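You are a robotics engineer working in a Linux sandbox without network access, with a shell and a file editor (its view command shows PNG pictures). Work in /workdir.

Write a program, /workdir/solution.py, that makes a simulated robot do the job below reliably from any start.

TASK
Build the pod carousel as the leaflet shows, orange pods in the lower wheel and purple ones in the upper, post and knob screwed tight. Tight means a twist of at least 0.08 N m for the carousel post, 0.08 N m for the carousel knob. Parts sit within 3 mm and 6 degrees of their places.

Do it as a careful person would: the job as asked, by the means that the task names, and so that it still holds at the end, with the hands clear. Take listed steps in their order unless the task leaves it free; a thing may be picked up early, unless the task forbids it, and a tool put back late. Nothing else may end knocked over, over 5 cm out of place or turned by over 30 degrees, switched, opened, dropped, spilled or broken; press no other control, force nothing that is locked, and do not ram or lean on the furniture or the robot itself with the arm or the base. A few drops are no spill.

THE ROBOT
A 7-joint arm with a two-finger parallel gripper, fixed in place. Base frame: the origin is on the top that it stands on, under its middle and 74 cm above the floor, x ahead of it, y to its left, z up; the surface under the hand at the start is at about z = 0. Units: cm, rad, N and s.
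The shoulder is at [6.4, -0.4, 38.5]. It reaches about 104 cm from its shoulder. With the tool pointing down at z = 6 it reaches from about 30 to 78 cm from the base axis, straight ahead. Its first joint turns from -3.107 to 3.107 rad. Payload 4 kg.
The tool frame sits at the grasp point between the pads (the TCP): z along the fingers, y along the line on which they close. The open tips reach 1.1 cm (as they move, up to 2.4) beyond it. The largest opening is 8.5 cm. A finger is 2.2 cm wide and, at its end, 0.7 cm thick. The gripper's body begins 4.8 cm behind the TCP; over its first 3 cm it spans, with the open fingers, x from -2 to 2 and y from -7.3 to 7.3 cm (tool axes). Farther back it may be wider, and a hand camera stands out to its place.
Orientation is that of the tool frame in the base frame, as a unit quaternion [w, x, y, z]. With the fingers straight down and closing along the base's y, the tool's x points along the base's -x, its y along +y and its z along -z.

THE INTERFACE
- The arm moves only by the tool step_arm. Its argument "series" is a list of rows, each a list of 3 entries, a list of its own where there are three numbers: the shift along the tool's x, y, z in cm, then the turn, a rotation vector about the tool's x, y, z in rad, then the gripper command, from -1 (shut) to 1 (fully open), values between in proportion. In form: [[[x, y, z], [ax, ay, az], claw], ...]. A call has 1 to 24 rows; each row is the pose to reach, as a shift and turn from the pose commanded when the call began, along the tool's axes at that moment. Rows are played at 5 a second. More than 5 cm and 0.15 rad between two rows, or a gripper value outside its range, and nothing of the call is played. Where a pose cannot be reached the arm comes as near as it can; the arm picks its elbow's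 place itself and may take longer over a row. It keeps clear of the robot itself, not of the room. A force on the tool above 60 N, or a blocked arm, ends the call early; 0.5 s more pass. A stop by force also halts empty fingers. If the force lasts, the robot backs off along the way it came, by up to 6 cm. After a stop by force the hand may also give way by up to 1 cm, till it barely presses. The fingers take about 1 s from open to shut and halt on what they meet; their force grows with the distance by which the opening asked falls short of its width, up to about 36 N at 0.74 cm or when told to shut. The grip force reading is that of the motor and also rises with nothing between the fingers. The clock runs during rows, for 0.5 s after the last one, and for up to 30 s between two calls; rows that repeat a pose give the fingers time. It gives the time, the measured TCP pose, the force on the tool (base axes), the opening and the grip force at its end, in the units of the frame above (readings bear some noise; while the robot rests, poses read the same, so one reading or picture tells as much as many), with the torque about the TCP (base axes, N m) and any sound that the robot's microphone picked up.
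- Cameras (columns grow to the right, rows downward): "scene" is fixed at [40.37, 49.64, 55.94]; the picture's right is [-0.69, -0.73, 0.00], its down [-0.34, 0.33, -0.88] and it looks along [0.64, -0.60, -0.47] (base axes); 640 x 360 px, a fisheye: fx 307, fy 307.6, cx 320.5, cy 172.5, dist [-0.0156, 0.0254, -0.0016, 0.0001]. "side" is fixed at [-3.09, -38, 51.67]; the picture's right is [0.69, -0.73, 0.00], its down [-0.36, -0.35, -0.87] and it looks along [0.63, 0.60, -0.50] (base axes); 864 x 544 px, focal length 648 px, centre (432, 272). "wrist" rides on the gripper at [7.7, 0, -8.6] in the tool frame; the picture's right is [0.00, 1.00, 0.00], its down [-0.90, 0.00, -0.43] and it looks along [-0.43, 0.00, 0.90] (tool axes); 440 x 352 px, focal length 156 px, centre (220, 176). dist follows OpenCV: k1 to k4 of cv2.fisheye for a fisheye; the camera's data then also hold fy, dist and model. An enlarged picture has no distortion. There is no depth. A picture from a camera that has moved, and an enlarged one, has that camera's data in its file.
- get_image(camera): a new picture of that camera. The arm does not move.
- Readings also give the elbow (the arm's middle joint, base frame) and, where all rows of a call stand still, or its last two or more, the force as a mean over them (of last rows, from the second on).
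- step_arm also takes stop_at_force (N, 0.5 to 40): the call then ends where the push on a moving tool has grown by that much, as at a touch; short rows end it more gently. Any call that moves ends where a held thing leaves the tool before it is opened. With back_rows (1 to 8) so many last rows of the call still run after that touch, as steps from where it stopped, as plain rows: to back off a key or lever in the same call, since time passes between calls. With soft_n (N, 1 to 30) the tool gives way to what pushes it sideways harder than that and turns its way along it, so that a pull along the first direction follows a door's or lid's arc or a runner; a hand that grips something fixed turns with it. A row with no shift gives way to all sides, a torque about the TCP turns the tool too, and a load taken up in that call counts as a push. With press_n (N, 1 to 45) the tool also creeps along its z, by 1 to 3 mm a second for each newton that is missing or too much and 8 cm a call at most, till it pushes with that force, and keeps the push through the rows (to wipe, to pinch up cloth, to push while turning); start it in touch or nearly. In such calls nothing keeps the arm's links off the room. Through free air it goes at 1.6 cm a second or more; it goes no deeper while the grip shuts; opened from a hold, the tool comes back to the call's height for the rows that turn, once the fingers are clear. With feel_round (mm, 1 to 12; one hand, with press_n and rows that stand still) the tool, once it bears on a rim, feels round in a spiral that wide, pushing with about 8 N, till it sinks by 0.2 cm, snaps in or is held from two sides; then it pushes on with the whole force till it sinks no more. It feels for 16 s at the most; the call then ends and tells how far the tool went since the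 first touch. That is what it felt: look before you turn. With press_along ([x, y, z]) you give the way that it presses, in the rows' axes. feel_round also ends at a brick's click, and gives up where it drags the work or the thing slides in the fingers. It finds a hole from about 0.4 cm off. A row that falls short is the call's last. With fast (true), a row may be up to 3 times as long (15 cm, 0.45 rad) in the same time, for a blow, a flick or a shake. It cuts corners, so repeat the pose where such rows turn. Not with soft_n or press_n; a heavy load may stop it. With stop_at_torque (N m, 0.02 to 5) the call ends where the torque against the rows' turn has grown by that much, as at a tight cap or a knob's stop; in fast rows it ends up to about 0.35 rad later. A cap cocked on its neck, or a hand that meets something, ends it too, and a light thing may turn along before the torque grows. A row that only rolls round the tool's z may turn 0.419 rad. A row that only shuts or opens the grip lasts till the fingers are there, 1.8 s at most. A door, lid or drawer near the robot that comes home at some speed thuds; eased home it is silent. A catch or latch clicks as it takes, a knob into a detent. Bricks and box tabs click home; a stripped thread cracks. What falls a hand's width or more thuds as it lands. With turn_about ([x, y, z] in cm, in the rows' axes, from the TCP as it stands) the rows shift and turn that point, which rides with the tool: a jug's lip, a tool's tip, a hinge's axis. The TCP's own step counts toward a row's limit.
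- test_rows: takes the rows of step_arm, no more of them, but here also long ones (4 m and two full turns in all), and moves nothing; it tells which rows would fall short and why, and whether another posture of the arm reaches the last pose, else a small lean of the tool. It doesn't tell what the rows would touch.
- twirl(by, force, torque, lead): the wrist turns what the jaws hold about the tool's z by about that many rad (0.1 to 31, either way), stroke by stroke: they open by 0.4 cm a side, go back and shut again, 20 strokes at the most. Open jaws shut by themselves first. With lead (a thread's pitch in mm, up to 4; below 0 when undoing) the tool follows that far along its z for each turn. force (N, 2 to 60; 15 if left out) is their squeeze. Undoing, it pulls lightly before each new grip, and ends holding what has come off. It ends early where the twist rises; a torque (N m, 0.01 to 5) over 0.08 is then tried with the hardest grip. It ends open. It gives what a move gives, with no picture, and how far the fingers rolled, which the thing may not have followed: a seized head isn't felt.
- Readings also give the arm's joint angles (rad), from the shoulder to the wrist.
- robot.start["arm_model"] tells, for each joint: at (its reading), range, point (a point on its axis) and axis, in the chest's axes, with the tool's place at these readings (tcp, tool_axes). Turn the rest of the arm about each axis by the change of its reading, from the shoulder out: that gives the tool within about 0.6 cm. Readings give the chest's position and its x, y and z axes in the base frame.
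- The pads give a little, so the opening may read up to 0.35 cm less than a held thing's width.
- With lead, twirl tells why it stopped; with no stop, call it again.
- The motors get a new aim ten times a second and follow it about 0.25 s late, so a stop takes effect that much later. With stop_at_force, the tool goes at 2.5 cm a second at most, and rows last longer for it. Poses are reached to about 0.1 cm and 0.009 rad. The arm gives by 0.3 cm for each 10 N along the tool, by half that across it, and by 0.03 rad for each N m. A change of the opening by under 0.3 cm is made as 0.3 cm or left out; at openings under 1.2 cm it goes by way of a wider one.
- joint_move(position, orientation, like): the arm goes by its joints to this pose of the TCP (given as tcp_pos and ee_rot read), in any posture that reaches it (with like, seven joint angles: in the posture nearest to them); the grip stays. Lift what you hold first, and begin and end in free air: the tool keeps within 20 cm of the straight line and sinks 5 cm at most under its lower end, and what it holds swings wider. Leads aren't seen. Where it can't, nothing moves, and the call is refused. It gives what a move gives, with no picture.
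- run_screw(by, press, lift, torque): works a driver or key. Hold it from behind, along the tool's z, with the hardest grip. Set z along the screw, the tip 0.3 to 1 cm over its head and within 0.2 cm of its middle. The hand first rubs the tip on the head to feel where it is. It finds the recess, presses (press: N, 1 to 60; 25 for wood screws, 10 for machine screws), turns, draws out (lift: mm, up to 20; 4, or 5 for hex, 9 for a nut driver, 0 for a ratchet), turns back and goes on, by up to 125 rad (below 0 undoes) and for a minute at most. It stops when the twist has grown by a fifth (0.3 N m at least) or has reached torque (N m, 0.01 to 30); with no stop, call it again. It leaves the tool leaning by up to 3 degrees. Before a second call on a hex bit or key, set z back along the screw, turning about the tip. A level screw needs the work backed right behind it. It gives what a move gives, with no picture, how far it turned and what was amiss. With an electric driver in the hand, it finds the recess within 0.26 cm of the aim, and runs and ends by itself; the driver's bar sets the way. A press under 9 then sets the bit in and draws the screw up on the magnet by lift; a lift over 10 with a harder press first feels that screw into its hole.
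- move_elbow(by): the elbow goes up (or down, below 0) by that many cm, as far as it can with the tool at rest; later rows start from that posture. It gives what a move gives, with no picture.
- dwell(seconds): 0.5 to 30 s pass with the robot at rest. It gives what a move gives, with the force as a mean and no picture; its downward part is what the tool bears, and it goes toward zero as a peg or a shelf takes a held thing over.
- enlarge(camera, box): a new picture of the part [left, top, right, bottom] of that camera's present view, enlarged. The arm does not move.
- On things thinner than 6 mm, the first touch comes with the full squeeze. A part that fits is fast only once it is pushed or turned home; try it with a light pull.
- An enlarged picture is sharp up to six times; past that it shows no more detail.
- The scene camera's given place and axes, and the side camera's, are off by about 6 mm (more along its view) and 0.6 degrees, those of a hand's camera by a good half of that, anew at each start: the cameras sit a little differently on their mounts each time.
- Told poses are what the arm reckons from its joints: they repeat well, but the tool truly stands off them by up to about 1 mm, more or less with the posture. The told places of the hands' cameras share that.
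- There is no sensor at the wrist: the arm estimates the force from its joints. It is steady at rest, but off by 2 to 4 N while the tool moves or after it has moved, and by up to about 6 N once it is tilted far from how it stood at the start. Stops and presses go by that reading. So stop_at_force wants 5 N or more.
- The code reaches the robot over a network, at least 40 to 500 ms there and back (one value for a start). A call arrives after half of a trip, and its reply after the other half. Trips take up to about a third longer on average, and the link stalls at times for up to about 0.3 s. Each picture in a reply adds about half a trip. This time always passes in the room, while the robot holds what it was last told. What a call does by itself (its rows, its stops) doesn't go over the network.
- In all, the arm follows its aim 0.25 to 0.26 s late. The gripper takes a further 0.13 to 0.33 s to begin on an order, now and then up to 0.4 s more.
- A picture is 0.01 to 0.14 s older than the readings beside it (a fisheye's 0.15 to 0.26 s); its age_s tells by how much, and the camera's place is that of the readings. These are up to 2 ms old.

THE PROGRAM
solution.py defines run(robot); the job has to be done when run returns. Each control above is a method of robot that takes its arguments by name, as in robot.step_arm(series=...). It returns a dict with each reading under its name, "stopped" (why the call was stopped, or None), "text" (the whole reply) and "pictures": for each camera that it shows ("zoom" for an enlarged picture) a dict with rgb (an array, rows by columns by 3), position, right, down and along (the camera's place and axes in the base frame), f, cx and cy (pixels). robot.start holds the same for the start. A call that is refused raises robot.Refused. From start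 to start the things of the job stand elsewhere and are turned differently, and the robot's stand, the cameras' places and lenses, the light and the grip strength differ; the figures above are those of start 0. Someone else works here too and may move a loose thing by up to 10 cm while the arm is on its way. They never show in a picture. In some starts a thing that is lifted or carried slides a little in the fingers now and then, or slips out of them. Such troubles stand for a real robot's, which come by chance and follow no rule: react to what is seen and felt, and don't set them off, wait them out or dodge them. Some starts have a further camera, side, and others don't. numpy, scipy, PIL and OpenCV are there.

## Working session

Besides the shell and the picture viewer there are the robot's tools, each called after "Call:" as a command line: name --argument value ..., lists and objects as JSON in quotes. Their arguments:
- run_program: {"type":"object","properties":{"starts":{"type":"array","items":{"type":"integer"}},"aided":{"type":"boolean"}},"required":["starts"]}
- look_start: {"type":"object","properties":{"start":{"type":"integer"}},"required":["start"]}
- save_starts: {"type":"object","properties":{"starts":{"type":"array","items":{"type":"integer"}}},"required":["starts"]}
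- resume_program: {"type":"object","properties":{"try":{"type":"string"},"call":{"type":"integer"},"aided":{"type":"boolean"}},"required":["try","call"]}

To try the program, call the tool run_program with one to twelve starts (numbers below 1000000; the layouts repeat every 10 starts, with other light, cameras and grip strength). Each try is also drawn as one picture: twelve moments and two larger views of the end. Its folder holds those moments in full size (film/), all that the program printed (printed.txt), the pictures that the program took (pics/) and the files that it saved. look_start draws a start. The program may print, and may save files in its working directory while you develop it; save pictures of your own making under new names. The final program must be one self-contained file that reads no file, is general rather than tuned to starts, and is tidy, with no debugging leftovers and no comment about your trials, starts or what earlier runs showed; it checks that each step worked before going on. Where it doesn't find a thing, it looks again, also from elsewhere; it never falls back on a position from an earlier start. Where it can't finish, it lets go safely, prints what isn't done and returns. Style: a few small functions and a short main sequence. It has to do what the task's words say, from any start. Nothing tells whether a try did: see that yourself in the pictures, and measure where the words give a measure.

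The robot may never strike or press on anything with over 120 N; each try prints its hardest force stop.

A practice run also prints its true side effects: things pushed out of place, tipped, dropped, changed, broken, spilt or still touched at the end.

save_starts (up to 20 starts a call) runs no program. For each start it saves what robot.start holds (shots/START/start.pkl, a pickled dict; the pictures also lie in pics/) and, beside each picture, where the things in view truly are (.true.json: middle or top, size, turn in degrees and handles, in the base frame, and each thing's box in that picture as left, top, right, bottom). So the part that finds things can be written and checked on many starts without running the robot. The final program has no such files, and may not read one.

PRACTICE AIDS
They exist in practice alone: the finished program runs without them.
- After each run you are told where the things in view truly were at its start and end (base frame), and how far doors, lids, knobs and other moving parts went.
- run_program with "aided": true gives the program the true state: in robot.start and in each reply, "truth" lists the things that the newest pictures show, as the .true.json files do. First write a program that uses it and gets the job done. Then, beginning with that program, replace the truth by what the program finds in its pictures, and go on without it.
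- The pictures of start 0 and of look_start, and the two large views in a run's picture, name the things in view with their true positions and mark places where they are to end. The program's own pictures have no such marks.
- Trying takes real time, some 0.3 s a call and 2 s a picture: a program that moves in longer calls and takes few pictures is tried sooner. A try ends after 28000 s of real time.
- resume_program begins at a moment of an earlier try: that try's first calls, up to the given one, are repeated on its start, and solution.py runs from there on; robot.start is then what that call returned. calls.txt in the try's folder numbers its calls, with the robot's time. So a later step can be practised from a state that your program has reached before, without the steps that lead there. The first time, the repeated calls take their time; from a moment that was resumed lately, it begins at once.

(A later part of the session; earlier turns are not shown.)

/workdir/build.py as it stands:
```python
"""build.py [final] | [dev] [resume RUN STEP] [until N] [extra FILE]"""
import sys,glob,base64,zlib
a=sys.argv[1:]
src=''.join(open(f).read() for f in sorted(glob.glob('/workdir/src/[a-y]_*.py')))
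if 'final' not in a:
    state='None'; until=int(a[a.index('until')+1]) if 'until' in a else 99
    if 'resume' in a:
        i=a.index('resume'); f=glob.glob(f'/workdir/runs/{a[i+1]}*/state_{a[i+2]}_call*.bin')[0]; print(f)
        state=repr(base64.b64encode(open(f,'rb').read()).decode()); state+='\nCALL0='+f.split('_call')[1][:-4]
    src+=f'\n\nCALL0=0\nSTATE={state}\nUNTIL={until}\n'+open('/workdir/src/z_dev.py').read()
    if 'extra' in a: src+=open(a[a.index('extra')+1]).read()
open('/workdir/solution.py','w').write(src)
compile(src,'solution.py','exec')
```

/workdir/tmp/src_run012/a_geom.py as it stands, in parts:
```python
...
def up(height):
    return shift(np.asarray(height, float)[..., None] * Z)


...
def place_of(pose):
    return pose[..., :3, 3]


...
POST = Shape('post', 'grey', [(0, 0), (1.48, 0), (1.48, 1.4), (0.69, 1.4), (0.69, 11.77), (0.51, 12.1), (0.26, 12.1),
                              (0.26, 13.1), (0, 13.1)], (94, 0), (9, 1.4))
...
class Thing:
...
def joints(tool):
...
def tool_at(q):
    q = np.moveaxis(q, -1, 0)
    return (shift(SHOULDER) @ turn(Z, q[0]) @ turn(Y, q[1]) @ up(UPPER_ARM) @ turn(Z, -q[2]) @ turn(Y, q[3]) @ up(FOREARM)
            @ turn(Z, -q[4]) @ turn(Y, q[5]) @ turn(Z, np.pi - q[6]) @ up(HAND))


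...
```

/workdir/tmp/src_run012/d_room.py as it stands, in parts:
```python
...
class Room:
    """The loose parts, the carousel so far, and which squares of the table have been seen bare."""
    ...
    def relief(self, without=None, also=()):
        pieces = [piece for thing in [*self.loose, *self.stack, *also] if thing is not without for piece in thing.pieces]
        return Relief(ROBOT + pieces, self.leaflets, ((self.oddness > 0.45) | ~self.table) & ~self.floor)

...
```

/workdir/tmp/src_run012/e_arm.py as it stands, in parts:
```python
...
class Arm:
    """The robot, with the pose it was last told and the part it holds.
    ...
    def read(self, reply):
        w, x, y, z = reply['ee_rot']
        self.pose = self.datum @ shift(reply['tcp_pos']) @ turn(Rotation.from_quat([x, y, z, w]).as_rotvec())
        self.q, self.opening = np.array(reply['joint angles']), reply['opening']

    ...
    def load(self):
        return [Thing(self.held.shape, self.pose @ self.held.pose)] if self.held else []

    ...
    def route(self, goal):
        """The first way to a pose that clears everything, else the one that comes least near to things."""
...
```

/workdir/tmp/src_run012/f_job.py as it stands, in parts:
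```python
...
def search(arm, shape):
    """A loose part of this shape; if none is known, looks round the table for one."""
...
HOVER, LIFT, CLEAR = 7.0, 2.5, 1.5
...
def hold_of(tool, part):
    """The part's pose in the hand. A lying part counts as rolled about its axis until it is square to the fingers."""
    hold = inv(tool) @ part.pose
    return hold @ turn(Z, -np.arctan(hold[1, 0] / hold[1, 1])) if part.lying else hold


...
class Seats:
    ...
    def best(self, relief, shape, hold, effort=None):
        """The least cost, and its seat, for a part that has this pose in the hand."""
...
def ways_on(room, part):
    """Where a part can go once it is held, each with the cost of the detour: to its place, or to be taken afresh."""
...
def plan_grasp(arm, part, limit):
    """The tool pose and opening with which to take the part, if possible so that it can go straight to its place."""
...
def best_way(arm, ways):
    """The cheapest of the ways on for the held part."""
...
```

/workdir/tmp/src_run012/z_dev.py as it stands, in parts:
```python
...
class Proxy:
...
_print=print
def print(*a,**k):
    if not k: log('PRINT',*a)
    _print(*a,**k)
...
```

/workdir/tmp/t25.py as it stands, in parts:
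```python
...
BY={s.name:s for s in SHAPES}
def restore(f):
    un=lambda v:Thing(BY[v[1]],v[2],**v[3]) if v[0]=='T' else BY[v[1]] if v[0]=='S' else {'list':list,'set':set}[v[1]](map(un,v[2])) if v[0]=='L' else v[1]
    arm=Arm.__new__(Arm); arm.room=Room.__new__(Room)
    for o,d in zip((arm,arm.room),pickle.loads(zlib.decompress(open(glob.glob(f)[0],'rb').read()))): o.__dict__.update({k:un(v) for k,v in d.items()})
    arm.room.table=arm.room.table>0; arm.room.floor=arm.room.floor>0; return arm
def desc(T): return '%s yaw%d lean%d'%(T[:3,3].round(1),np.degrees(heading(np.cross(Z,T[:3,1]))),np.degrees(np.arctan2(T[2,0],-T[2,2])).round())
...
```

Call:
run_program --starts '[30,32,33,34,35,37,38,39,41,46]' --aided true

```text
start 30: the program ran to its end; ended at 970 s after 412 calls; force stops 0; side effects: none; picture: runs/012_start30/film.png
truly, at the start (base frame, cm): carousel foot middle [52.9, 17.2, 1.4], turned -134.0 degrees; brass bearing middle [62.6, 43.4, 0.6], turned 23.0 degrees; spacer sleeve middle [55.5, -16.4, 2.2], turned 103.0 degrees; pod wheel middle [74.3, 18.4, 1.2], turned -90.0 degrees; hazelnut coffee pod middle [86.8, 36.0, 2.2], turned 4.0 degrees; hazelnut coffee pod middle [74.7, 50.1, 2.2], turned 119.0 degrees; hazelnut coffee pod middle [67.1, 37.2, 2.2], turned -85.0 degrees; hazelnut coffee pod middle [50.5, 35.8, 2.2], turned 111.0 degrees; pod wheel middle [58.0, 2.1, 1.2], turned -90.0 degrees; espresso coffee pod middle [35.3, 1.3, 2.2], turned -113.0 degrees; espresso coffee pod middle [48.5, -12.1, 2.2], turned -151.0 degrees; espresso coffee pod middle [25.0, 25.5, 2.2], turned -85.0 degrees; espresso coffee pod middle [30.3, -9.3, 2.2], turned 129.0 degrees; carousel post middle [35.7, 19.5, 1.1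], turned -82.0 degrees; carousel knob middle [61.6, 27.5, 1.5], turned -74.0 degrees
truly, at the end (base frame, cm): carousel foot middle [52.9, 16.8, 1.4], turned -151.0 degrees; brass bearing middle [52.8, 16.8, 3.8], turned -61.0 degrees; spacer sleeve middle [52.9, 16.8, 9.0], turned 101.0 degrees; pod wheel middle [52.9, 16.8, 12.4], turned -69.0 degrees; hazelnut coffee pod middle [54.8, 11.7, 7.0], turned 46.0 degrees; hazelnut coffee pod middle [50.9, 21.9, 7.0], turned 25.0 degrees; hazelnut coffee pod middle [58.0, 18.7, 7.0], turned 16.0 degrees; hazelnut coffee pod middle [47.7, 14.8, 7.0], turned 88.0 degrees; pod wheel middle [52.8, 16.8, 5.6], turned -69.0 degrees; espresso coffee pod middle [51.0, 22.0, 13.8], turned -146.0 degrees; espresso coffee pod middle [54.8, 11.6, 13.8], turned -161.0 degrees; espresso coffee pod middle [47.6, 14.9, 13.8], turned -132.0 degrees; espresso coffee pod middle [58.0, 18.8, 13.8], turned 113.0 degrees; carousel post middle [52.9, 16.8, 8.4], turned -84.0 degrees; carousel knob middle [52.9, 16.8, 16.3], turned 95.0 degrees; carousel leaflet middle [79.6, -3.2, 13.3], turned -135.0 degrees
calls 412 pics 111 time 970.2 cpu 50

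start 32: the program ran to its end; ended at 1163 s after 515 calls; force stops 0; side effects: none; picture: runs/012_start32/film.png
truly, at the start (base frame, cm): carousel foot middle [52.8, 22.6, 1.4], turned -133.0 degrees; brass bearing middle [74.1, 46.9, 0.6], turned -169.0 degrees; spacer sleeve middle [37.9, 16.2, 2.2], turned 26.0 degrees; pod wheel middle [70.7, 21.9, 1.2], turned -90.0 degrees; hazelnut coffee pod middle [59.9, 34.5, 2.2], turned -168.0 degrees; hazelnut coffee pod middle [51.7, 39.5, 2.2], turned -140.0 degrees; hazelnut coffee pod middle [86.0, 43.8, 2.2], turned -154.0 degrees; hazelnut coffee pod middle [63.2, 50.3, 2.2], turned 164.0 degrees; pod wheel middle [53.5, 4.9, 1.2], turned -98.0 degrees; espresso coffee pod middle [30.7, 22.6, 2.2], turned 89.0 degrees; espresso coffee pod middle [52.0, -16.5, 2.2], turned -122.0 degrees; espresso coffee pod middle [36.2, 29.0, 2.2], turned 13.0 degrees; espresso coffee pod middle [26.7, 11.4, 2.2], turned 157.0 degrees; carousel post middle [34.9, -7.9, 1.1], turned -123.0 degrees; carousel knob middle [45.0, 34.1, 1.5], turned 151.0 degrees; carousel leaflet middle [76.1, 0.3, 13.3], turned -135.0 degrees
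truly, at the end (base frame, cm): carousel foot middle [53.1, 22.7, 1.4], turned -143.0 degrees; brass bearing middle [53.1, 22.7, 3.8], turned -107.0 degrees; spacer sleeve middle [53.1, 22.7, 9.0], turned 7.0 degrees; pod wheel middle [53.1, 22.7, 12.4], turned -159.0 degrees; hazelnut coffee pod middle [58.1, 24.8, 7.0], turned 96.0 degrees; hazelnut coffee pod middle [48.1, 20.7, 7.0], turned -172.0 degrees; hazelnut coffee pod middle [51.1, 27.9, 7.0], turned 122.0 degrees; hazelnut coffee pod middle [55.3, 17.6, 7.0], turned -141.0 degrees; pod wheel middle [53.1, 22.7, 5.6], turned 22.0 degrees; espresso coffee pod middle [48.2, 20.7, 13.8], turned 164.0 degrees; espresso coffee pod middle [55.3, 17.5, 13.8], turned -68.0 degrees; espresso coffee pod middle [51.3, 27.8, 13.8], turned 23.0 degrees; espresso coffee pod middle [58.4, 24.8, 13.8], turned 42.0 degrees; carousel post middle [53.1, 22.7, 8.4], turned -81.0 degrees; carousel knob middle [53.1, 22.7, 16.3], turned 122.0 degrees; carousel leaflet middle [76.1, 0.3, 13.3], turned -135.0 degrees
Trying again: the bearing left the fingers
Trying again: found no hold on the knob
calls 515 pics 149 time 1163.3 cpu 61

start 33: the program ran to its end; ended at 860 s after 466 calls; force stops 0; side effects: none; picture: runs/012_start33/film.png
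truly, at the start (base frame, cm): carousel foot middle [52.0, 20.8, 1.4], turned -132.0 degrees; brass bearing middle [49.7, 49.3, 0.6], turned -158.0 degrees; spacer sleeve middle [33.5, -10.2, 2.2], turned -44.0 degrees; pod wheel middle [67.2, 18.4, 1.2], turned -90.0 degrees; hazelnut coffee pod middle [90.3, 27.7, 2.2], turned 166.0 degrees; hazelnut coffee pod middle [80.9, 35.0, 2.2], turned -22.0 degrees; hazelnut coffee pod middle [38.6, 29.1, 2.2], turned 80.0 degrees; hazelnut coffee pod middle [72.9, 37.4, 2.2], turned 139.0 degrees; pod wheel middle [44.5, -1.1, 1.2], turned 39.0 degrees; espresso coffee pod middle [29.7, 24.6, 2.2], turned -115.0 degrees; espresso coffee pod middle [24.8, 15.0, 2.2], turned -45.0 degrees; espresso coffee pod middle [25.3, 2.4, 2.2], turned -27.0 degrees; espresso coffee pod middle [35.6, -17.7, 2.2], turned 88.0 degrees; carousel post middle [38.7, 13.2, 1.1], turned -21.0 degrees; carousel knob middle [61.1, 43.9, 1.5], turned -29.0 degrees
truly, at the end (base frame, cm): carousel foot middle [51.5, 19.8, 1.4], turned -151.0 degrees; brass bearing middle [51.4, 19.8, 3.8], turned 173.0 degrees; spacer sleeve middle [51.5, 19.8, 9.0], turned 14.0 degrees; pod wheel middle [45.5, 47.4, 1.2], turned -133.0 degrees; hazelnut coffee pod middle [53.6, 1.3, 2.2], turned 89.0 degrees; hazelnut coffee pod middle [39.9, -13.8, 2.2], turned -121.0 degrees; hazelnut coffee pod middle [28.0, 16.0, 2.1], turned -93.0 degrees; hazelnut coffee pod middle [44.2, -3.9, 2.1], turned -78.0 degrees; pod wheel middle [51.5, 19.8, 5.6], turned 50.0 degrees; espresso coffee pod middle [29.7, 24.6, 2.2], turned -115.0 degrees; espresso coffee pod middle [23.7, 14.8, 2.2], turned -42.0 degrees; espresso coffee pod middle [25.3, 2.4, 2.2], turned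 -27.0 degrees; espresso coffee pod middle [35.2, -18.5, 2.2], turned 82.0 degrees; carousel post middle [51.5, 19.8, 8.4], turned 96.0 degrees; carousel knob middle [61.1, 43.9, 1.5], turned -29.0 degrees
Trying again: the fingers missed the wheel
Trying again: the carousel was not seen
Trying again: the carousel was not seen
Trying again: the carousel was not seen
Trying again: the carousel was not seen
Trying again: the carousel was not seen
Trying again: the carousel was not seen
Trying again: the carousel was not seen
Trying again: the carousel was not seen
Trying again: the carousel was not seen
Trying again: the carousel was not seen
Trying again: the carousel was not seen
Trying again: the carousel was not seen
Not finished: the wheel could not be mounted. Not mounted: wheel, purple pod, purple pod, purple pod, purple pod, knob
calls 466 pics 195 time 859.5 cpu 62

start 34: the program ran to its end; ended at 540 s after 245 calls; force stops 0; side effects: none; picture: runs/012_start34/film.png
truly, at the start (base frame, cm): carousel foot middle [39.7, -3.9, 1.4], turned -42.0 degrees; brass bearing middle [12.6, 30.9, 0.6], turned 110.0 degrees; spacer sleeve middle [70.3, -21.2, 2.2], turned -7.0 degrees; pod wheel middle [41.7, 14.1, 1.2], turned 0.0 degrees; hazelnut coffee pod middle [21.6, 0.7, 2.2], turned 99.0 degrees; hazelnut coffee pod middle [15.9, 16.4, 2.2], turned -19.0 degrees; hazelnut coffee pod middle [32.4, 31.2, 2.2], turned 163.0 degrees; hazelnut coffee pod middle [22.3, 24.5, 2.2], turned 41.0 degrees; pod wheel middle [58.0, -2.1, 1.2], turned 0.0 degrees; espresso coffee pod middle [65.1, -38.3, 2.2], turned -39.0 degrees; espresso coffee pod middle [44.4, -16.6, 2.2], turned -157.0 degrees; espresso coffee pod middle [46.2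, -28.9, 2.2], turned 22.0 degrees; espresso coffee pod middle [36.2, -22.1, 2.2], turned 82.0 degrees; carousel post middle [24.5, -14.0, 1.1], turned -59.0 degrees; carousel knob middle [28.4, 4.6, 1.5], turned -121.0 degrees; carousel leaflet middle [63.9, 20.0, 13.3], turned -44.0 degrees
truly, at the end (base frame, cm): carousel foot middle [39.6, -3.8, 1.4], turned -45.0 degrees; brass bearing middle [39.6, -3.9, 3.8], turned 158.0 degrees; spacer sleeve middle [70.3, -21.2, 2.2], turned -7.0 degrees; pod wheel middle [41.7, 14.1, 1.2], turned 0.0 degrees; hazelnut coffee pod middle [12.9, 6.9, 2.1], turned -166.0 degrees; hazelnut coffee pod middle [7.6, 20.1, 2.2], turned -14.0 degrees; hazelnut coffee pod middle [44.4, -1.1, 7.0], turned 138.0 degrees; hazelnut coffee pod middle [42.5, -8.5, 7.0], turned -85.0 degrees; pod wheel middle [39.7, -3.8, 5.6], turned 30.0 degrees; espresso coffee pod middle [65.1, -38.3, 2.2], turned -39.0 degrees; espresso coffee pod middle [44.4, -16.6, 2.2], turned -157.0 degrees; espresso coffee pod middle [46.2, -28.9, 2.2], turned 22.0 degrees; espresso coffee pod middle [36.2, -22.1, 2.2], turned 82.0 degrees; carousel post middle [39.6, -3.8, 8.4], turned -92.0 degrees; carousel knob middle [31.0, 1.7, 1.5], turned -35.0 degrees
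Trying again: the orange pod left the fingers
Trying again: the fingers missed the orange pod
Trying again: a move was refused
Trying again: a move was refused
Trying again: a move was refused
Trying again: a move was refused
Trying again: a move was refused
Trying again: a move was refused
Trying again: a move was refused
Trying again: a move was refused
Trying again: a move was refused
Trying again: a move was refused
Not finished: the orange pod could not be mounted. Not mounted: orange pod, orange pod, sleeve, wheel, purple pod, purple pod, purple pod, purple pod, knob
calls 245 pics 73 time 539.7 cpu 45

start 35: the program ran to its end; ended at 1906 s after 807 calls; force stops 0; side effects: none; picture: runs/012_start35/film.png
truly, at the start (base frame, cm): carousel foot middle [16.2, -51.3, 1.4], turned 127.0 degrees; brass bearing middle [38.3, -78.0, 0.6], turned -26.0 degrees; spacer sleeve middle [-14.7, -36.1, 2.2], turned -77.0 degrees; pod wheel middle [11.3, -67.2, 1.2], turned -180.0 degrees; hazelnut coffee pod middle [33.7, -54.1, 2.2], turned 84.0 degrees; hazelnut coffee pod middle [25.2, -40.9, 2.2], turned -30.0 degrees; hazelnut coffee pod middle [42.0, -57.8, 2.2], turned -74.0 degrees; hazelnut coffee pod middle [46.7, -71.6, 2.2], turned -96.0 degrees; pod wheel middle [-3.5, -49.3, 1.2], turned 176.0 degrees; espresso coffee pod middle [12.1, -23.7, 2.2], turned -111.0 degrees; espresso coffee pod middle [-22.1, -43.4, 2.2], turned -97.0 degrees; espresso coffee pod middle [-11.2, -30.3, 2.2], turned 145.0 degrees; espresso coffee pod middle [7.1, -34.7, 2.2], turned 30.0 degrees; carousel post middle [-6.6, -22.1, 1.1], turned 108.0 degrees; carousel knob middle [28.4, -83.2, 1.5], turned 97.0 degrees
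truly, at the end (base frame, cm): carousel foot middle [16.2, -51.4, 1.4], turned 121.0 degrees; brass bearing middle [16.1, -51.4, 3.8], turned 50.0 degrees; spacer sleeve middle [16.1, -51.4, 9.0], turned -45.0 degrees; pod wheel middle [16.1, -51.4, 5.6], turned 13.0 degrees; hazelnut coffee pod middle [10.8, -52.6, 7.0], turned 44.0 degrees; hazelnut coffee pod middle [14.9, -46.1, 7.0], turned -32.0 degrees; hazelnut coffee pod middle [17.4, -56.8, 7.0], turned -17.0 degrees; hazelnut coffee pod middle [21.4, -50.3, 7.0], turned 160.0 degrees; pod wheel middle [16.1, -51.4, 12.4], turned -167.0 degrees; espresso coffee pod middle [17.3, -56.7, 13.8], turned -11.0 degrees; espresso coffee pod middle [10.7, -52.6, 13.8], turned -58.0 degrees; espresso coffee pod middle [21.4, -50.2, 13.8], turned 81.0 degrees; espresso coffee pod middle [14.9, -46.0, 13.8], turned -4.0 degrees; carousel post middle [16.2, -51.4, 8.4], turned -179.0 degrees; carousel knob middle [16.2, -51.4, 16.3], turned -13.0 degrees; carousel leaflet middle [-10.3, -73.5, 13.3], turned 135.0 degrees
Trying again: found no hold on the wheel
Trying again: found no hold on the wheel
Trying again: found no hold on the wheel
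Trying again: found no hold on the wheel
calls 807 pics 205 time 1906.0 cpu 99

start 37: the program ran to its end; ended at 167 s after 88 calls; force stops 0; side effects: none; picture: runs/012_start37/film.png
truly, at the start (base frame, cm): carousel foot middle [52.5, 10.4, 1.4], turned -157.0 degrees; brass bearing middle [77.0, 40.5, 0.6], turned 153.0 degrees; spacer sleeve middle [42.4, -19.6, 2.2], turned -13.0 degrees; pod wheel middle [67.2, 11.3, 1.2], turned -90.0 degrees; hazelnut coffee pod middle [72.8, 29.2, 2.2], turned 165.0 degrees; hazelnut coffee pod middle [57.7, 27.5, 2.2], turned 112.0 degrees; hazelnut coffee pod middle [85.0, 16.4, 2.2], turned -154.0 degrees; hazelnut coffee pod middle [61.4, 46.1, 2.2], turned -7.0 degrees; pod wheel middle [50.9, -4.9, 1.2], turned -90.0 degrees; espresso coffee pod middle [28.9, -4.2, 2.2], turned -32.0 degrees; espresso coffee pod middle [16.4, 7.0, 2.2], turned 114.0 degrees; espresso coffee pod middle [37.6, 20.2, 2.2], turned 124.0 degrees; espresso coffee pod middle [34.9, -16.0, 2.2], turned -156.0 degrees; carousel post middle [45.3, 39.4, 1.1], turned -60.0 degrees; carousel knob middle [46.2, 22.8, 1.5], turned -170.0 degrees; carousel leaflet middle [72.3, -12.1, 13.3], turned -134.0 degrees
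truly, at the end (base frame, cm): carousel foot middle [52.5, 10.4, 1.4], turned -157.0 degrees; brass bearing middle [77.0, 40.5, 0.6], turned 153.0 degrees; spacer sleeve middle [42.4, -19.6, 2.2], turned -13.0 degrees; pod wheel middle [67.2, 11.3, 1.2], turned -90.0 degrees; hazelnut coffee pod middle [72.8, 29.2, 2.2], turned 165.0 degrees; hazelnut coffee pod middle [57.7, 27.5, 2.2], turned 112.0 degrees; hazelnut coffee pod middle [85.0, 16.4, 2.2], turned -154.0 degrees; hazelnut coffee pod middle [61.4, 46.1, 2.2], turned -7.0 degrees; pod wheel middle [50.9, -4.9, 1.2], turned -90.0 degrees; espresso coffee pod middle [28.9, -4.2, 2.2], turned -32.0 degrees; espresso coffee pod middle [16.4, 7.0, 2.2], turned 114.0 degrees; espresso coffee pod middle [37.6, 20.2, 2.2], turned 124.0 degrees; espresso coffee pod middle [34.9, -16.0, 2.2], turned -156.0 degrees; carousel post middle [45.7, 39.7, 1.1], turned 19.0 degrees; carousel knob middle [55.5, 36.5, 2.4], turned -57.0 degrees
Trying again: a move was refused
Trying again: a move was refused
Trying again: a move was refused
Trying again: a move was refused
Trying again: a move was refused
Trying again: a move was refused
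Trying again: a move was refused
Trying again: a move was refused
Trying again: a move was refused
Trying again: a move was refused
Trying again: a move was refused
Not finished: the post could not be mounted. Not mounted: post, bearing, wheel, orange pod, orange pod, orange pod, orange pod, sleeve, wheel, purple pod, purple pod, purple pod, purple pod, knob
calls 88 pics 28 time 166.5 cpu 18

start 38: the program ran to its end; ended at 1018 s after 466 calls; force stops 0; side effects: none; picture: runs/012_start38/film.png
truly, at the start (base frame, cm): carousel foot middle [48.3, 18.2, 1.4], turned -127.0 degrees; brass bearing middle [62.8, 41.7, 0.6], turned -133.0 degrees; spacer sleeve middle [19.9, 10.9, 2.2], turned -113.0 degrees; pod wheel middle [69.0, 22.5, 1.2], turned -76.0 degrees; hazelnut coffee pod middle [34.3, 16.4, 2.2], turned 136.0 degrees; hazelnut coffee pod middle [90.1, 28.2, 2.2], turned 120.0 degrees; hazelnut coffee pod middle [70.0, 34.1, 2.2], turned -137.0 degrees; hazelnut coffee pod middle [80.9, 32.5, 2.2], turned -121.0 degrees; pod wheel middle [50.9, 2.1, 1.2], turned -90.0 degrees; espresso coffee pod middle [23.8, 24.3, 2.2], turned -145.0 degrees; espresso coffee pod middle [34.1, -8.9, 2.2], turned 152.0 degrees; espresso coffee pod middle [41.0, 33.8, 2.2], turned -160.0 degrees; espresso coffee pod middle [31.0, -1.7, 2.2], turned 40.0 degrees; carousel post middle [28.0, 6.9, 1.1], turned -174.0 degrees; carousel knob middle [54.7, 31.4, 1.5], turned -65.0 degrees
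truly, at the end (base frame, cm): carousel foot middle [48.2, 18.3, 1.4], turned -137.0 degrees; brass bearing middle [48.2, 18.3, 3.8], turned 165.0 degrees; spacer sleeve middle [48.2, 18.3, 9.0], turned -88.0 degrees; pod wheel middle [48.1, 18.3, 12.4], turned 97.0 degrees; hazelnut coffee pod middle [42.7, 17.5, 7.0], turned 167.0 degrees; hazelnut coffee pod middle [47.5, 23.7, 7.0], turned 44.0 degrees; hazelnut coffee pod middle [48.8, 12.9, 7.0], turned -110.0 degrees; hazelnut coffee pod middle [53.5, 19.0, 7.0], turned -39.0 degrees; pod wheel middle [48.2, 18.3, 5.6], turned -83.0 degrees; espresso coffee pod middle [42.6, 17.6, 13.8], turned -155.0 degrees; espresso coffee pod middle [48.8, 12.9, 13.8], turned 120.0 degrees; espresso coffee pod middle [47.4, 23.7, 13.8], turned 172.0 degrees; espresso coffee pod middle [53.5, 19.0, 13.8], turned -14.0 degrees; carousel post middle [48.2, 18.3, 8.4], turned -82.0 degrees; carousel knob middle [48.2, 18.3, 16.3], turned -79.0 degrees; carousel leaflet middle [71.2, -5.8, 13.3], turned -134.0 degrees
calls 466 pics 130 time 1018.4 cpu 53

start 39: the program ran to its end; ended at 277 s after 158 calls; force stops 0; side effects: none; picture: runs/012_start39/film.png
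truly, at the start (base frame, cm): carousel foot middle [42.4, -6.9, 1.4], turned -33.0 degrees; brass bearing middle [17.1, 21.8, 0.6], turned 60.0 degrees; spacer sleeve middle [50.0, -16.3, 2.2], turned 163.0 degrees; pod wheel middle [37.4, 15.5, 1.2], turned -61.0 degrees; hazelnut coffee pod middle [34.5, -17.9, 2.2], turned -160.0 degrees; hazelnut coffee pod middle [17.0, 1.3, 2.2], turned 128.0 degrees; hazelnut coffee pod middle [29.5, 34.9, 2.2], turned -40.0 degrees; hazelnut coffee pod middle [20.7, 9.3, 2.2], turned -129.0 degrees; pod wheel middle [62.2, -8.1, 1.2], turned 24.0 degrees; espresso coffee pod middle [51.9, -33.2, 2.2], turned -37.0 degrees; espresso coffee pod middle [45.0, -27.4, 2.2], turned 48.0 degrees; espresso coffee pod middle [64.8, -36.4, 2.2], turned -61.0 degrees; espresso coffee pod middle [79.3, -3.0, 2.2], turned 179.0 degrees; carousel post middle [24.6, -0.2, 1.1], turned 138.0 degrees; carousel knob middle [27.2, -9.9, 1.5], turned -44.0 degrees; thumb nut middle [71.4, -41.7, 0.7], turned 135.0 degrees
truly, at the end (base frame, cm): carousel foot middle [42.4, -6.9, 1.4], turned -33.0 degrees; brass bearing middle [17.1, 21.8, 0.6], turned 60.0 degrees; spacer sleeve middle [50.0, -16.3, 2.2], turned 163.0 degrees; pod wheel middle [37.4, 15.5, 1.2], turned -61.0 degrees; hazelnut coffee pod middle [34.5, -17.9, 2.2], turned -160.0 degrees; hazelnut coffee pod middle [17.0, 1.3, 2.2], turned 128.0 degrees; hazelnut coffee pod middle [29.5, 34.9, 2.2], turned -40.0 degrees; hazelnut coffee pod middle [20.7, 9.3, 2.2], turned -129.0 degrees; pod wheel middle [62.2, -8.1, 1.2], turned 24.0 degrees; espresso coffee pod middle [51.9, -33.2, 2.2], turned -37.0 degrees; espresso coffee pod middle [45.0, -27.4, 2.2], turned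 48.0 degrees; espresso coffee pod middle [64.8, -36.4, 2.2], turned -61.0 degrees; espresso coffee pod middle [79.3, -3.0, 2.2], turned 179.0 degrees; carousel post middle [41.9, -41.5, 1.1], turned -77.0 degrees; carousel knob middle [26.9, -10.3, 1.5], turned -100.0 degrees; thumb nut middle [71.4, -41.7, 0.7], turned 135.0 degrees
Trying again: the post left the fingers
Trying again: the post left the fingers
Trying again: a move was refused
Trying again: a move was refused
Trying again: a move was refused
Trying again: a move was refused
Trying again: a move was refused
Trying again: a move was refused
Trying again: a move was refused
Trying again: a move was refused
Trying again: a move was refused
Not finished: the post could not be mounted. Not mounted: post, bearing, wheel, orange pod, orange pod, orange pod, orange pod, sleeve, wheel, purple pod, purple pod, purple pod, purple pod, knob
calls 158 pics 61 time 277.4 cpu 37

start 41: the program ran to its end; ended at 146 s after 80 calls; force stops 0; side effects: none; picture: runs/012_start41/film.png
truly, at the start (base frame, cm): carousel foot middle [51.3, 12.0, 1.4], turned -141.0 degrees; brass bearing middle [78.1, 23.0, 0.6], turned -4.0 degrees; spacer sleeve middle [26.1, -8.9, 2.2], turned -101.0 degrees; pod wheel middle [67.2, 11.3, 1.2], turned -90.0 degrees; hazelnut coffee pod middle [80.3, 44.6, 2.2], turned -35.0 degrees; hazelnut coffee pod middle [47.6, 26.4, 2.2], turned -31.0 degrees; hazelnut coffee pod middle [47.4, 42.7, 2.2], turned -48.0 degrees; hazelnut coffee pod middle [62.1, 42.2, 2.2], turned 44.0 degrees; pod wheel middle [50.9, -5.0, 1.2], turned -90.0 degrees; espresso coffee pod middle [22.8, 19.1, 2.2], turned 87.0 degrees; espresso coffee pod middle [27.1, 3.2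, 2.2], turned -122.0 degrees; espresso coffee pod middle [44.5, -23.1, 2.2], turned 160.0 degrees; espresso coffee pod middle [26.1, -20.2, 2.2], turned 141.0 degrees; carousel post middle [36.3, 21.4, 1.1], turned 175.0 degrees; carousel knob middle [60.5, 29.4, 1.5], turned 136.0 degrees; nylon bush middle [20.1, -27.2, 0.5], turned -135.0 degrees
truly, at the end (base frame, cm): carousel foot middle [51.3, 12.0, 1.4], turned -141.0 degrees; brass bearing middle [78.1, 23.0, 0.6], turned -4.0 degrees; spacer sleeve middle [26.1, -8.9, 2.2], turned -101.0 degrees; pod wheel middle [67.2, 11.3, 1.2], turned -90.0 degrees; hazelnut coffee pod middle [80.3, 44.6, 2.2], turned -35.0 degrees; hazelnut coffee pod middle [47.6, 26.4, 2.2], turned -31.0 degrees; hazelnut coffee pod middle [47.4, 42.7, 2.2], turned -48.0 degrees; hazelnut coffee pod middle [62.1, 42.2, 2.2], turned 44.0 degrees; pod wheel middle [50.9, -5.0, 1.2], turned -90.0 degrees; espresso coffee pod middle [22.8, 19.1, 2.2], turned 87.0 degrees; espresso coffee pod middle [27.1, 3.2, 2.2], turned -122.0 degrees; espresso coffee pod middle [44.5, -23.1, 2.2], turned 160.0 degrees; espresso coffee pod middle [26.1, -20.2, 2.2], turned 141.0 degrees; carousel post middle [36.3, 21.6, 1.1], turned 107.0 degrees; carousel knob middle [60.5, 29.4, 1.5], turned 136.0 degrees
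Trying again: a move was refused
Trying again: a move was refused
Trying again: a move was refused
Trying again: a move was refused
Trying again: a move was refused
Trying again: a move was refused
Trying again: a move was refused
Trying again: a move was refused
Trying again: a move was refused
Trying again: a move was refused
Trying again: a move was refused
Trying again: a move was refused
Not finished: the post could not be mounted. Not mounted: post, bearing, wheel, orange pod, orange pod, orange pod, orange pod, sleeve, wheel, purple pod, purple pod, purple pod, purple pod, knob
calls 80 pics 27 time 145.5 cpu 17

start 46: the program ran to its end; ended at 986 s after 440 calls; force stops 0; side effects: none; picture: runs/012_start46/film.png
truly, at the start (base frame, cm): carousel foot middle [52.3, 11.2, 1.4], turned -129.0 degrees; brass bearing middle [89.4, 12.0, 0.6], turned 97.0 degrees; spacer sleeve middle [30.4, 11.5, 2.2], turned 61.0 degrees; pod wheel middle [67.2, 11.3, 1.2], turned -90.0 degrees; hazelnut coffee pod middle [48.6, 45.6, 2.2], turned 2.0 degrees; hazelnut coffee pod middle [86.5, 30.8, 2.2], turned 171.0 degrees; hazelnut coffee pod middle [56.9, 25.9, 2.2], turned -92.0 degrees; hazelnut coffee pod middle [63.0, 47.8, 2.2], turned 79.0 degrees; pod wheel middle [50.9, -4.9, 1.2], turned -90.0 degrees; espresso coffee pod middle [34.0, 17.7, 2.2], turned -88.0 degrees; espresso coffee pod middle [27.4, -17.1, 2.2], turned -117.0 degrees; espresso coffee pod middle [38.5, -19.9, 2.2], turned -148.0 degrees; espresso coffee pod middle [34.8, -11.8, 2.2], turned 160.0 degrees; carousel post middle [31.9, -1.0, 1.1], turned 57.0 degrees; carousel knob middle [43.0, 27.8, 1.5], turned 22.0 degrees
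truly, at the end (base frame, cm): carousel foot middle [52.4, 11.0, 1.4], turned -138.0 degrees; brass bearing middle [52.4, 11.0, 3.8], turned 41.0 degrees; spacer sleeve middle [52.4, 11.0, 9.0], turned 89.0 degrees; pod wheel middle [52.4, 11.0, 12.4], turned -158.0 degrees; hazelnut coffee pod middle [57.5, 12.9, 7.0], turned -81.0 degrees; hazelnut coffee pod middle [54.4, 5.9, 7.0], turned -153.0 degrees; hazelnut coffee pod middle [47.3, 8.9, 7.0], turned -146.0 degrees; hazelnut coffee pod middle [50.4, 16.0, 7.0], turned 134.0 degrees; pod wheel middle [52.4, 10.9, 5.6], turned -68.0 degrees; espresso coffee pod middle [47.3, 8.8, 13.8], turned -71.0 degrees; espresso coffee pod middle [57.5, 12.9, 13.8], turned -19.0 degrees; espresso coffee pod middle [54.5, 5.9, 13.8], turned -167.0 degrees; espresso coffee pod middle [50.3, 16.0, 13.8], turned 97.0 degrees; carousel post middle [52.4, 11.0, 8.4], turned 107.0 degrees; carousel knob middle [52.4, 11.0, 16.3], turned -90.0 degrees; carousel leaflet middle [73.5, -10.1, 13.3], turned -136.0 degrees
Trying again: no way to put the post down
calls 440 pics 121 time 986.0 cpu 54
```

```bash
cd /workdir && ls runs | tail -12 && for s in 34 37 39 41; do echo == $s; grep -n -m2 -B8 REFUSED runs/012_start$s/trace.txt | cut -c1-330; done
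```

```text
010_start31
011_start36
012_start30
012_start32
012_start33
012_start34
012_start35
012_start37
012_start38
012_start39
012_start41
012_start46
== 34
418-231 515    = confirm <orange pod [12.98  7.02  2.2 ] m0.57> pic73 m0.57 err[0.08 0.12 0.1 ] tilt 82/82
419-231 515   = examine <orange pod [12.98  7.02  2.2 ] m0.57> 
420-231 515   plan_grasp <orange pod [12.98  7.02  2.2 ] m0.57> 1536
421-231 515   = plan_grasp (None, None) 
422-231 515   examine <orange pod [12.98  7.02  2.2 ] m0.57> ([24.62 23.82 19.82], [18.57 21.18 22.49], [29.27 13.06 29.04], [ 9.95 24.18 29.04], [29.35  1.06 29.04], [18.23  5.03 33.72], [22.19 -8.96 28.41], [29.36 12.79 29.04])
423-232 519    . step_  p [19.39  9.17 44.03] F [ 2.2 -0.1  1.8] o 6.4 g 0.1 
424-233 522    . joint  p [12.68 12.88 43.93] F [0.6 0.  0.4] o 6.4 g 0.0 
425-234 526    . joint  p [ 6.24 13.14 43.89] F [1.2 1.  1.1] o 6.4 g 0.2 
426:235 526    REFUSED joint_move it found no way there; nothing moved
--
430-235 526  ======== advance 6 orange pod cpu 35
431-235 526  in_the_way
432-235 526  take orange pod None
433-235 526   search orange pod
434-235 526   = search <orange pod [ 7.76 20.12  2.21] m0.49> 
435-235 526   plan_grasp <orange pod [ 7.76 20.12  2.21] m0.49> 6
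436-235 526   = plan_grasp (None, None) 
437-235 526   examine <orange pod [ 7.76 20.12  2.21] m0.49> ()
438:236 526    REFUSED joint_move it found no way there; nothing moved
== 37
76-68 149   plan_grasp <post [45.55 39.54  1.12] m0.43> 6
77-68 149   = plan_grasp ([45.7  39.26  2.78] yaw118 lean40, 3.00) 
78-69 151   . step_ stop_at_force=7 p [45.66 39.24  6.74] F [0.  0.6 1.7] o 3.04 g 0.0 
79-70 154   . step_ stop_at_force=7 p [45.71 39.26  2.79] F [-0.8  3.2  3. ] o 3.04 g 0.2 
80-71 155   . step_  p [45.68 39.26  2.78] F [-1.2  3.4  2.9] o 1.39 g 22.0 
81-72 156   . step_  p [45.67 39.26  5.33] F [0.  2.6 1.1] o 1.39 g 21.8 
82-72 156  set_aside
83-72 156   bring
84:73 156    REFUSED joint_move it found no way there; nothing moved
85-73 156   !! bring Retry a move was refused
86-73 156  !! set_aside Retry a move was refused
87-73 156  PRINT Trying again: a move was refused
88-73 156  ======== advance 1 post cpu 16
89-73 156  set_aside
90-73 156   bring
91:74 156    REFUSED joint_move it found no way there; nothing moved
== 39
188-139 256   = plan_grasp ([ 44.8  -40.77   2.88] yaw13 lean-20, 3.00) 
189-140 260   . step_ stop_at_force=7 p [ 44.79 -40.76   6.81] F [ 0.7 -1.6  1. ] o 3.0 g 0.0 
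190-141 262   . step_ stop_at_force=7 p [ 44.82 -40.73   2.8 ] F [0.3 0.9 0.9] o 3.0 g 0.1 
191-142 264   . step_  p [ 44.82 -40.73   2.82] F [0.3 0.8 1.2] o 1.36 g 40.4 
192-143 265   . step_  p [ 44.81 -40.82   5.39] F [ 0.4  0.2 -2.1] o 1.36 g 41.2 
193-143 265  set_aside
194-143 265   bring
195-144 267    . step_  p [ 44.79 -40.74   9.93] F [ 1.1  1.2 -1.9] o 1.36 g 40.5 
196:145 267    REFUSED joint_move it found no way there; nothing moved
197-145 267   !! bring Retry a move was refused
198-145 267  !! set_aside Retry a move was refused
199-145 267  PRINT Trying again: a move was refused
200-145 267  ======== advance 1 post cpu 36
201-145 267  set_aside
202-145 267   bring
203:146 267    REFUSED joint_move it found no way there; nothing moved
== 41
52-58 123   = plan_grasp ([36.01 21.53  2.87] yaw-5 lean30, 3.00) 
53-59 126   . step_ stop_at_force=7 p [36.02 21.56  6.94] F [ 0.3 -2.8 -1.6] o 2.96 g 0.1 
54-60 128   . step_ stop_at_force=7 p [36.01 21.54  2.92] F [ 2.  -0.3 -1.2] o 2.96 g 0.1 
55-61 129   . step_  p [36.   21.53  2.92] F [ 2.1 -0.4 -1.1] o 1.41 g 35.8 
56-62 130   . step_  p [35.97 21.45  5.51] F [ 2.6 -1.8 -2.5] o 1.41 g 36.1 
57-62 130  set_aside
58-62 130   bring
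59-63 132    . step_  p [36.02 21.59 18.15] F [ 0.5  0.4 -3. ] o 1.41 g 35.2 
60:64 132    REFUSED joint_move it found no way there; nothing moved
61-64 132   !! bring Retry a move was refused
62-64 132  !! set_aside Retry a move was refused
63-64 132  PRINT Trying again: a move was refused
64-64 132  ======== advance 1 post cpu 15
65-64 132  set_aside
66-64 132   bring
67:65 132    REFUSED joint_move it found no way there; nothing moved
```

```bash
cd /workdir && ls runs/012_start37 && sed -n 70,76p runs/012_start37/calls.txt | cut -c1-400; sed -n 62,67p runs/012_start41/calls.txt | cut -c1-400; sed -n 60,75p runs/012_start37/trace.txt | cut -c1-250; sed -n 40,52p runs/012_start41/trace.txt | cut -c1-250
```

```text
calls.txt
film
film.png
pics
printed.txt
solution.py
state_1_call45.bin
trace.txt
views.pkl
70 153.7 s step_arm
71 155.3 s step_arm
72 156.4 s step_arm
73 161.4 s step_arm
74 162.9 s step_arm
75 164.3 s step_arm
76 166.5 s step_arm
62 130.1 s step_arm
63 132.0 s step_arm
64 141.5 s step_arm
65 142.9 s step_arm
66 144.1 s step_arm
67 145.5 s step_arm
62 140    . step_ stop_at_force=6 p [56.04 35.86  4.69] F [-0.9  2.   0.9] o 3.37 g 21.7 stopped in row 11: the force on the tool changed by as much as was asked; the commanded pose now lies on the row's line, as far along as the tool got
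62 140   = lower -0.10 
62 140   release 7.00
63 141    . step_  p [55.93 35.86  4.71] F [-1.3  1.8  0.8] o 4.23 g 0.0 
64 143    . step_  p [55.99 35.86 11.71] F [1.1 1.6 0.8] o 4.23 g 0.1 
64 143  ======== advance 1 post cpu 15
64 143  in_the_way
64 143  take post None
64 143   search post
64 143   = search <post [45.24 39.57  1.12] m0.34> 
64 143   plan_grasp <post [45.24 39.57  1.12] m0.34> 6
64 143   = plan_grasp ([45.4  39.29  2.78] yaw119 lean40, 3.00) 
65 146   . joint  p [45.41 39.26  9.76] F [-0.8  0.2  2.8] o 4.23 g 0.0 
66 149   . step_  p [45.41 39.26  9.77] F [-0.4 -1.3  1.6] o 3.04 g 0.1 
66 149   confirm <post [45.24 39.57  1.12] m0.34>
68 149   = confirm <post [45.55 39.54  1.12] m0.43> pic28 m0.43 err[0.25 0.14 0.02] tilt 94/94
50 114   . joint  p [29.94 41.23  5.41] F [0.1 0.5 0.4] o 8.51 g 0.1 
51 117   . joint  p [38.95 21.12 14.14] F [ 1.3  0.5 -3.9] o 8.51 g 0.1 
52 118   . step_  p [38.99 21.06  9.49] F [-1.   3.7 -1.5] o 8.51 g 0.1 
53 120   . step_  p [38.99 21.05  9.47] F [-0.9  3.5 -1.4] o 2.96 g 0.0 
53 120   confirm <post [37.13 21.29  1.12] m0.37>
55 120   = confirm <post [35.96 21.49  1.12] m0.45> pic25 m0.45 err[-0.34  0.09  0.02] tilt 94/94
55 120   plan_grasp <post [35.96 21.49  1.12] m0.45> 6
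55 120   = plan_grasp ([35.83 21.5   2.87] yaw-4 lean30, 3.00) 
56 123   . joint  p [35.87 21.45  9.95] F [ 1.  -0.3 -1.1] o 2.96 g 0.0 
56 123   confirm <post [35.96 21.49  1.12] m0.45>
58 123   = confirm <post [36.13 21.52  1.12] m0.56> pic27 m0.56 err[-0.17  0.12  0.02] tilt 94/94
58 123   plan_grasp <post [36.13 21.52  1.12] m0.56> 6
58 123   = plan_grasp ([36.01 21.53  2.87] yaw-5 lean30, 3.00) 
```

```bash
cd /workdir && cat tmp/t25.py | head -40; cat ds.py; cat v.py; cat sl.py; cat st.py
```

```text
exec(open('dv.py').read())
import zlib
BY={s.name:s for s in SHAPES}
def restore(f):
    un=lambda v:Thing(BY[v[1]],v[2],**v[3]) if v[0]=='T' else BY[v[1]] if v[0]=='S' else {'list':list,'set':set}[v[1]](map(un,v[2])) if v[0]=='L' else v[1]
    arm=Arm.__new__(Arm); arm.room=Room.__new__(Room)
    for o,d in zip((arm,arm.room),pickle.loads(zlib.decompress(open(glob.glob(f)[0],'rb').read()))): o.__dict__.update({k:un(v) for k,v in d.items()})
    arm.room.table=arm.room.table>0; arm.room.floor=arm.room.floor>0; return arm
def desc(T): return '%s yaw%d lean%d'%(T[:3,3].round(1),np.degrees(heading(np.cross(Z,T[:3,1]))),np.degrees(np.arctan2(T[2,0],-T[2,2])).round())
if __name__=='__main__':
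    arm=restore('runs/011*/state_2_*'); p=search(arm,BEARING)
    for lim in (6,12,24,48):
        t0=time.time(); t,o=plan_grasp(arm,p,lim); r=arm.room.relief()
        print(lim,round(time.time()-t0,1),o and (desc(t),o,r.to_leaflet(carry(t,hand_points(round(o,1)))).min(),rate(r,t[None],o,7)))
    arm=restore('runs/011*/state_1_*'); p=search(arm,POST); s=table_seats(arm.room,p,0); print([(P[:2,3].round().tolist(),float(c.round(1))) for P,c in zip(s.poses[::12],s.costs[::12])])
    arm.opening=2.2
    arm.aim=arm.pose=shift([45.89,-36.01,11.15])@pointing(heading(np.array([.6,-1.45])),64*DEG); arm.q=joints(arm.aim); print(arm.q)
    for yaw in(-105,29):
        t0=time.time(); st,w=arm.route(shift([46.5,-37.5,17.35])@pointing(yaw*DEG,0)); w0=np.vstack([joints(st),w])
        print(round(time.time()-t0,1),st[:3,3],[desc(tool_at(q)) for q in w],arm.room.relief().danger(carry(tool_at(np.linspace(w0[:-1],w0[1:],9).reshape(-1,7)),arm.body())))
"""dataset helpers: tagged views from traces"""
exec(open('/workdir/v.py').read().split("if __name__")[0])
import re
def tagged(runs,tag):
    for run in runs:
        for d in sorted(glob.glob(f'/workdir/runs/{run}*')):
            if not os.path.exists(d+'/views.pkl'): continue
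            R=load(d.split('/')[-1])
            for l in open(d+'/trace.txt'):
                m=re.search(r'= (%s) .*?pic(\d+)'%tag,l)
                if m and int(m[2]) in R: r=R[int(m[2])]; r['run']=d.split('/')[-1]; r['tag']=m[1]; yield r
def true_of(r,th):
    c=[t for t in r['truth'] if NAMES.get(t['name']) is th.shape]
    return min(c,key=lambda t:norm(th.middle-t['centre'])) if c else None
"""v.py RUN cols w pic pic...  -> tmp/a.png, pictures with the last/best fit drawn"""
exec(open('/workdir/dv.py').read())
BY={s.name:s for s in SHAPES}
import json
def load(run):
    d=glob.glob(f'/workdir/runs/{run}*')[0]; R=pickle.load(open(d+'/views.pkl','rb'))
    F=sorted([f for f in glob.glob(d+'/pics/*.png') if not os.path.basename(f).startswith('000')],key=lambda f:int(os.path.basename(f).split('_')[0]))
    F=[f for f in F if 'wrist' in f or 'zoom' in f]
    for r,f in zip(R,F[len(F)-len(R):]): r['file']=f
    return {r['pic']:r for r in R}
def view_of(r):
    P=json.load(open(r['file'][:-4]+'.json')); P['rgb']=cv2.imread(r['file'])[:,:,::-1].copy()
    v=View(P,r['tool'],r['opening']); v.told=r['told']; v.camera=r['camera']; v.rgb=P['rgb']; v.truth=r['truth']; return v
def things(L): return [Thing(BY[n],p) for n,p in L]
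if __name__=='__main__':
    R=load(sys.argv[1]); ims=[]
    for a in sys.argv[4:]:
        r=R[int(a.rstrip('nb'))]; v=view_of(r); T=[]; m=0
        if r['fits'] and not a.endswith('n'):
            m,L,_=max(r['fits'],key=lambda f:f[0]) if a.endswith('b') else r['fits'][-1]; T=things(L)
        im=overlay(v,T,k=2); cv2.putText(im,f'{a} m{m:.2f}',(5,40),0,1.4,(0,255,255),3); ims.append(im)
    mont(ims,'/workdir/tmp/a.png',int(sys.argv[2]),int(sys.argv[3]))
"""true slides in the hand, per hold"""
exec(open('/workdir/v.py').read().split("if __name__")[0])
for run in sys.argv[1:]:
  for d in sorted(glob.glob(f'runs/{run}*')):
    R=pickle.load(open(d+'/views.pkl','rb')); ref=None; out=[]
    for r in R:
        if not r['load']: ref=None; continue
        n,p=r['load'][0]; th=Thing(BY[n],p); c=[t for t in r['truth'] if NAMES.get(t['name']) is th.shape]
        if not c: continue
        t=min(c,key=lambda t:norm(th.middle-t['centre'])); loc=carry(inv(r['tool']),[t['centre']])[0]
        if ref is None: ref=(loc,r['tool'][:3,:3].T@p[:3,2],r['pic']); last=loc; continue
        tilt=np.degrees(np.arccos((r['tool'][:3,:3]@ref[1])[2].clip(-1,1)))
        if (norm(loc-ref[0])>0.17 or abs(tilt-t.get('tilt',0))>2) and (norm(loc-last)>.12): out.append('%s pic%d>%d d%s tilt %.0f/%d'%(n,ref[2],r['pic'],(loc-ref[0]).round(2),tilt,t.get('tilt',0)))
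        last=loc
    print(d[5:],'; '.join(out))
import sys,re,glob
for run in sys.argv[2:]:
  for d in sorted(glob.glob(f'/workdir/runs/{run}*')):
    print('##',d.split('/')[-1])
    for l in open(d+'/trace.txt'):
        if re.search(sys.argv[1],l):
            l=re.sub(r'<[^>]*>|None| +(?= )',' ',l.rstrip()); l=re.sub(r' +',' ',l).replace('[ ','[').replace(' ]',']')
            print(l[:190])
```

```bash
cd /workdir && export OMP_NUM_THREADS=1 && cat > tmp/t30.py <<'E'
exec(open('tmp/t25.py').read().split("if __name__")[0])
def at_view(run,pic,step):
    arm=restore(f'runs/{run}/state_{step}_*'); r={r['pic']:r for r in pickle.load(open(f'runs/{run}/views.pkl','rb'))}[pic]
    arm.room.loose=[Thing(BY[n],p,.5) for n,p in r['loose']]; arm.room.stack=[Thing(BY[n],p,.5) for n,p in r['stack']]
    arm.aim=arm.pose=r['tool']; arm.q=joints(arm.aim); arm.opening=r['opening']
    arm.held=Thing(BY[r['load'][0][0]],inv(r['tool'])@r['load'][0][1]) if r['load'] else None
    return arm
if __name__=='__main__':
  for run,pic in(('012_start37',28),('012_start41',27),('012_start39',61)):
    arm=at_view(run,pic,1); part=search(arm,POST); tool,op=plan_grasp(arm,part,6)
    arm.room.loose.remove(part); arm.held=Thing(POST,hold_of(tool,part)); arm.aim=arm.pose=up(2.5)@tool; arm.q=joints(arm.aim); arm.opening=1.4
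    d,seats=best_way(arm,ways_on(arm.room,arm.load[0])); c,seat=seats.best(arm.room.relief(),POST,arm.held.pose,arm.effort)
    goal=up(seats.run_in+CLEAR)@seat@inv(arm.held.pose); st,w=arm.route(goal)
    print(run,desc(arm.aim),arm.q,'\n start',desc(st),joints(st))
    for q in w: print('  ',desc(tool_at(q)),q)
E
python tmp/t30.py; grep -h "joint angles" -r runs/012_start37/ 2>/dev/null | head
```

```text
012_start37 [45.4 39.3  5.3] yaw119 lean40 [ 0.42   1.138  0.     1.475 -0.965  0.891  2.441] 
 start [45.4 39.3  5.3] yaw119 lean40 [ 0.42   1.138  0.     1.475 -0.965  0.891  2.441]
   [44.8 37.9  9.3] yaw-78 lean-54 [ 0.295  1.096  0.     1.774 -1.465  0.944 -0.335]
012_start41 [35.8 21.5  5.4] yaw-4 lean30 [ 1.008  0.957  0.     2.422 -0.806 -0.663 -0.347] 
 start [35.8 21.5 18. ] yaw-4 lean30 [ 1.008  0.498  0.     2.422 -1.497 -0.462  0.454]
   [32.3 28.5 10. ] yaw-42 lean-16 [ 0.562  0.728  0.     2.239 -1.465  0.334  0.156]
   [38.8 31.8 18. ] yaw-78 lean-64 [ 0.117  0.957  0.     2.056 -1.434  1.131 -0.141]
012_start39 [ 42.  -41.6   5.4] yaw12 lean-30 [-0.641  1.235  0.     1.035  0.412  1.257  0.66 ] 
 start [ 42.  -41.6   5.4] yaw12 lean-30 [-0.641  1.235  0.     1.035  0.412  1.257  0.66 ]
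   [ 42.2 -41.3   6.3] yaw-17 lean-29 [-0.564  1.276  0.     0.997  0.54   1.352 -0.12 ]
   [ 42.4 -40.9   7.2] yaw-62 lean1 [-0.488  1.309  0.     1.004  0.675  1.41  -0.91 ]
   [ 42.6 -40.6   8.1] yaw-114 lean46 [-0.416  1.333  0.     1.055  0.815  1.439 -1.72 ]
   [ 42.7 -40.3   9.1] yaw-135 lean64 [-0.35   1.351  0.     1.142  0.963  1.45  -2.557]
        self.q, self.opening = np.array(reply['joint angles']), reply['opening']
```

```bash
cd /workdir && cat > tmp/x1.py <<'E'

def run(robot):
    P=Proxy(robot); arm=Arm(P,Room([],None)); arm.claw=-1.0
    _print('q',arm.q,desc(arm.pose),arm.pose[:3,3])
    def tryq(q,tag):
        pose=tool_at(np.array(q,float)); x,y,z,w=Rotation.from_matrix(pose[:3,:3]).as_quat().tolist()
        try:
            r=robot.joint_move(position=place_of(pose).tolist(),orientation=[w,x,y,z],like=list(map(float,q))); arm.read(r); arm.aim=arm.pose
            _print(tag,'OK',pose[:3,3],desc(pose),np.array(q),'->',arm.q,r['stopped']); return True
        except robot.Refused as e:
            _print(tag,'REFUSED',pose[:3,3],desc(pose),np.array(q),str(e)[:40]); return False
    goal=tool_at(np.array([0.295,1.096,0,1.774,-1.465,0.944,-0.335])); home=arm.pose; q0=arm.q
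    for rise in (0,2,5,10,15):
        if tryq(joints(up(rise)@goal),'rise%d'%rise): break
    for rise in (10,5,2,0):
        tryq(joints(up(rise)@goal),'down%d'%rise)
    for rise in (0,2,5,10):
        if tryq(joints(up(rise)@home),'home%d'%rise): break
E
python build.py dev extra tmp/x1.py; sed -n 70,73p runs/012_start37/calls.txt; grep -n "^7[0-3] " runs/012_start37/trace.txt | cut -c1-120 | head -8
```

```text
70 153.7 s step_arm
71 155.3 s step_arm
72 156.4 s step_arm
73 161.4 s step_arm
79:70 154   . step_ stop_at_force=7 p [45.71 39.26  2.79] F [-0.8  3.2  3. ] o 3.04 g 0.2 
80:71 155   . step_  p [45.68 39.26  2.78] F [-1.2  3.4  2.9] o 1.39 g 22.0 
81:72 156   . step_  p [45.67 39.26  5.33] F [0.  2.6 1.1] o 1.39 g 21.8 
82:72 156  set_aside
83:72 156   bring
84:73 156    REFUSED joint_move it found no way there; nothing moved
85:73 156   !! bring Retry a move was refused
86:73 156  !! set_aside Retry a move was refused
```

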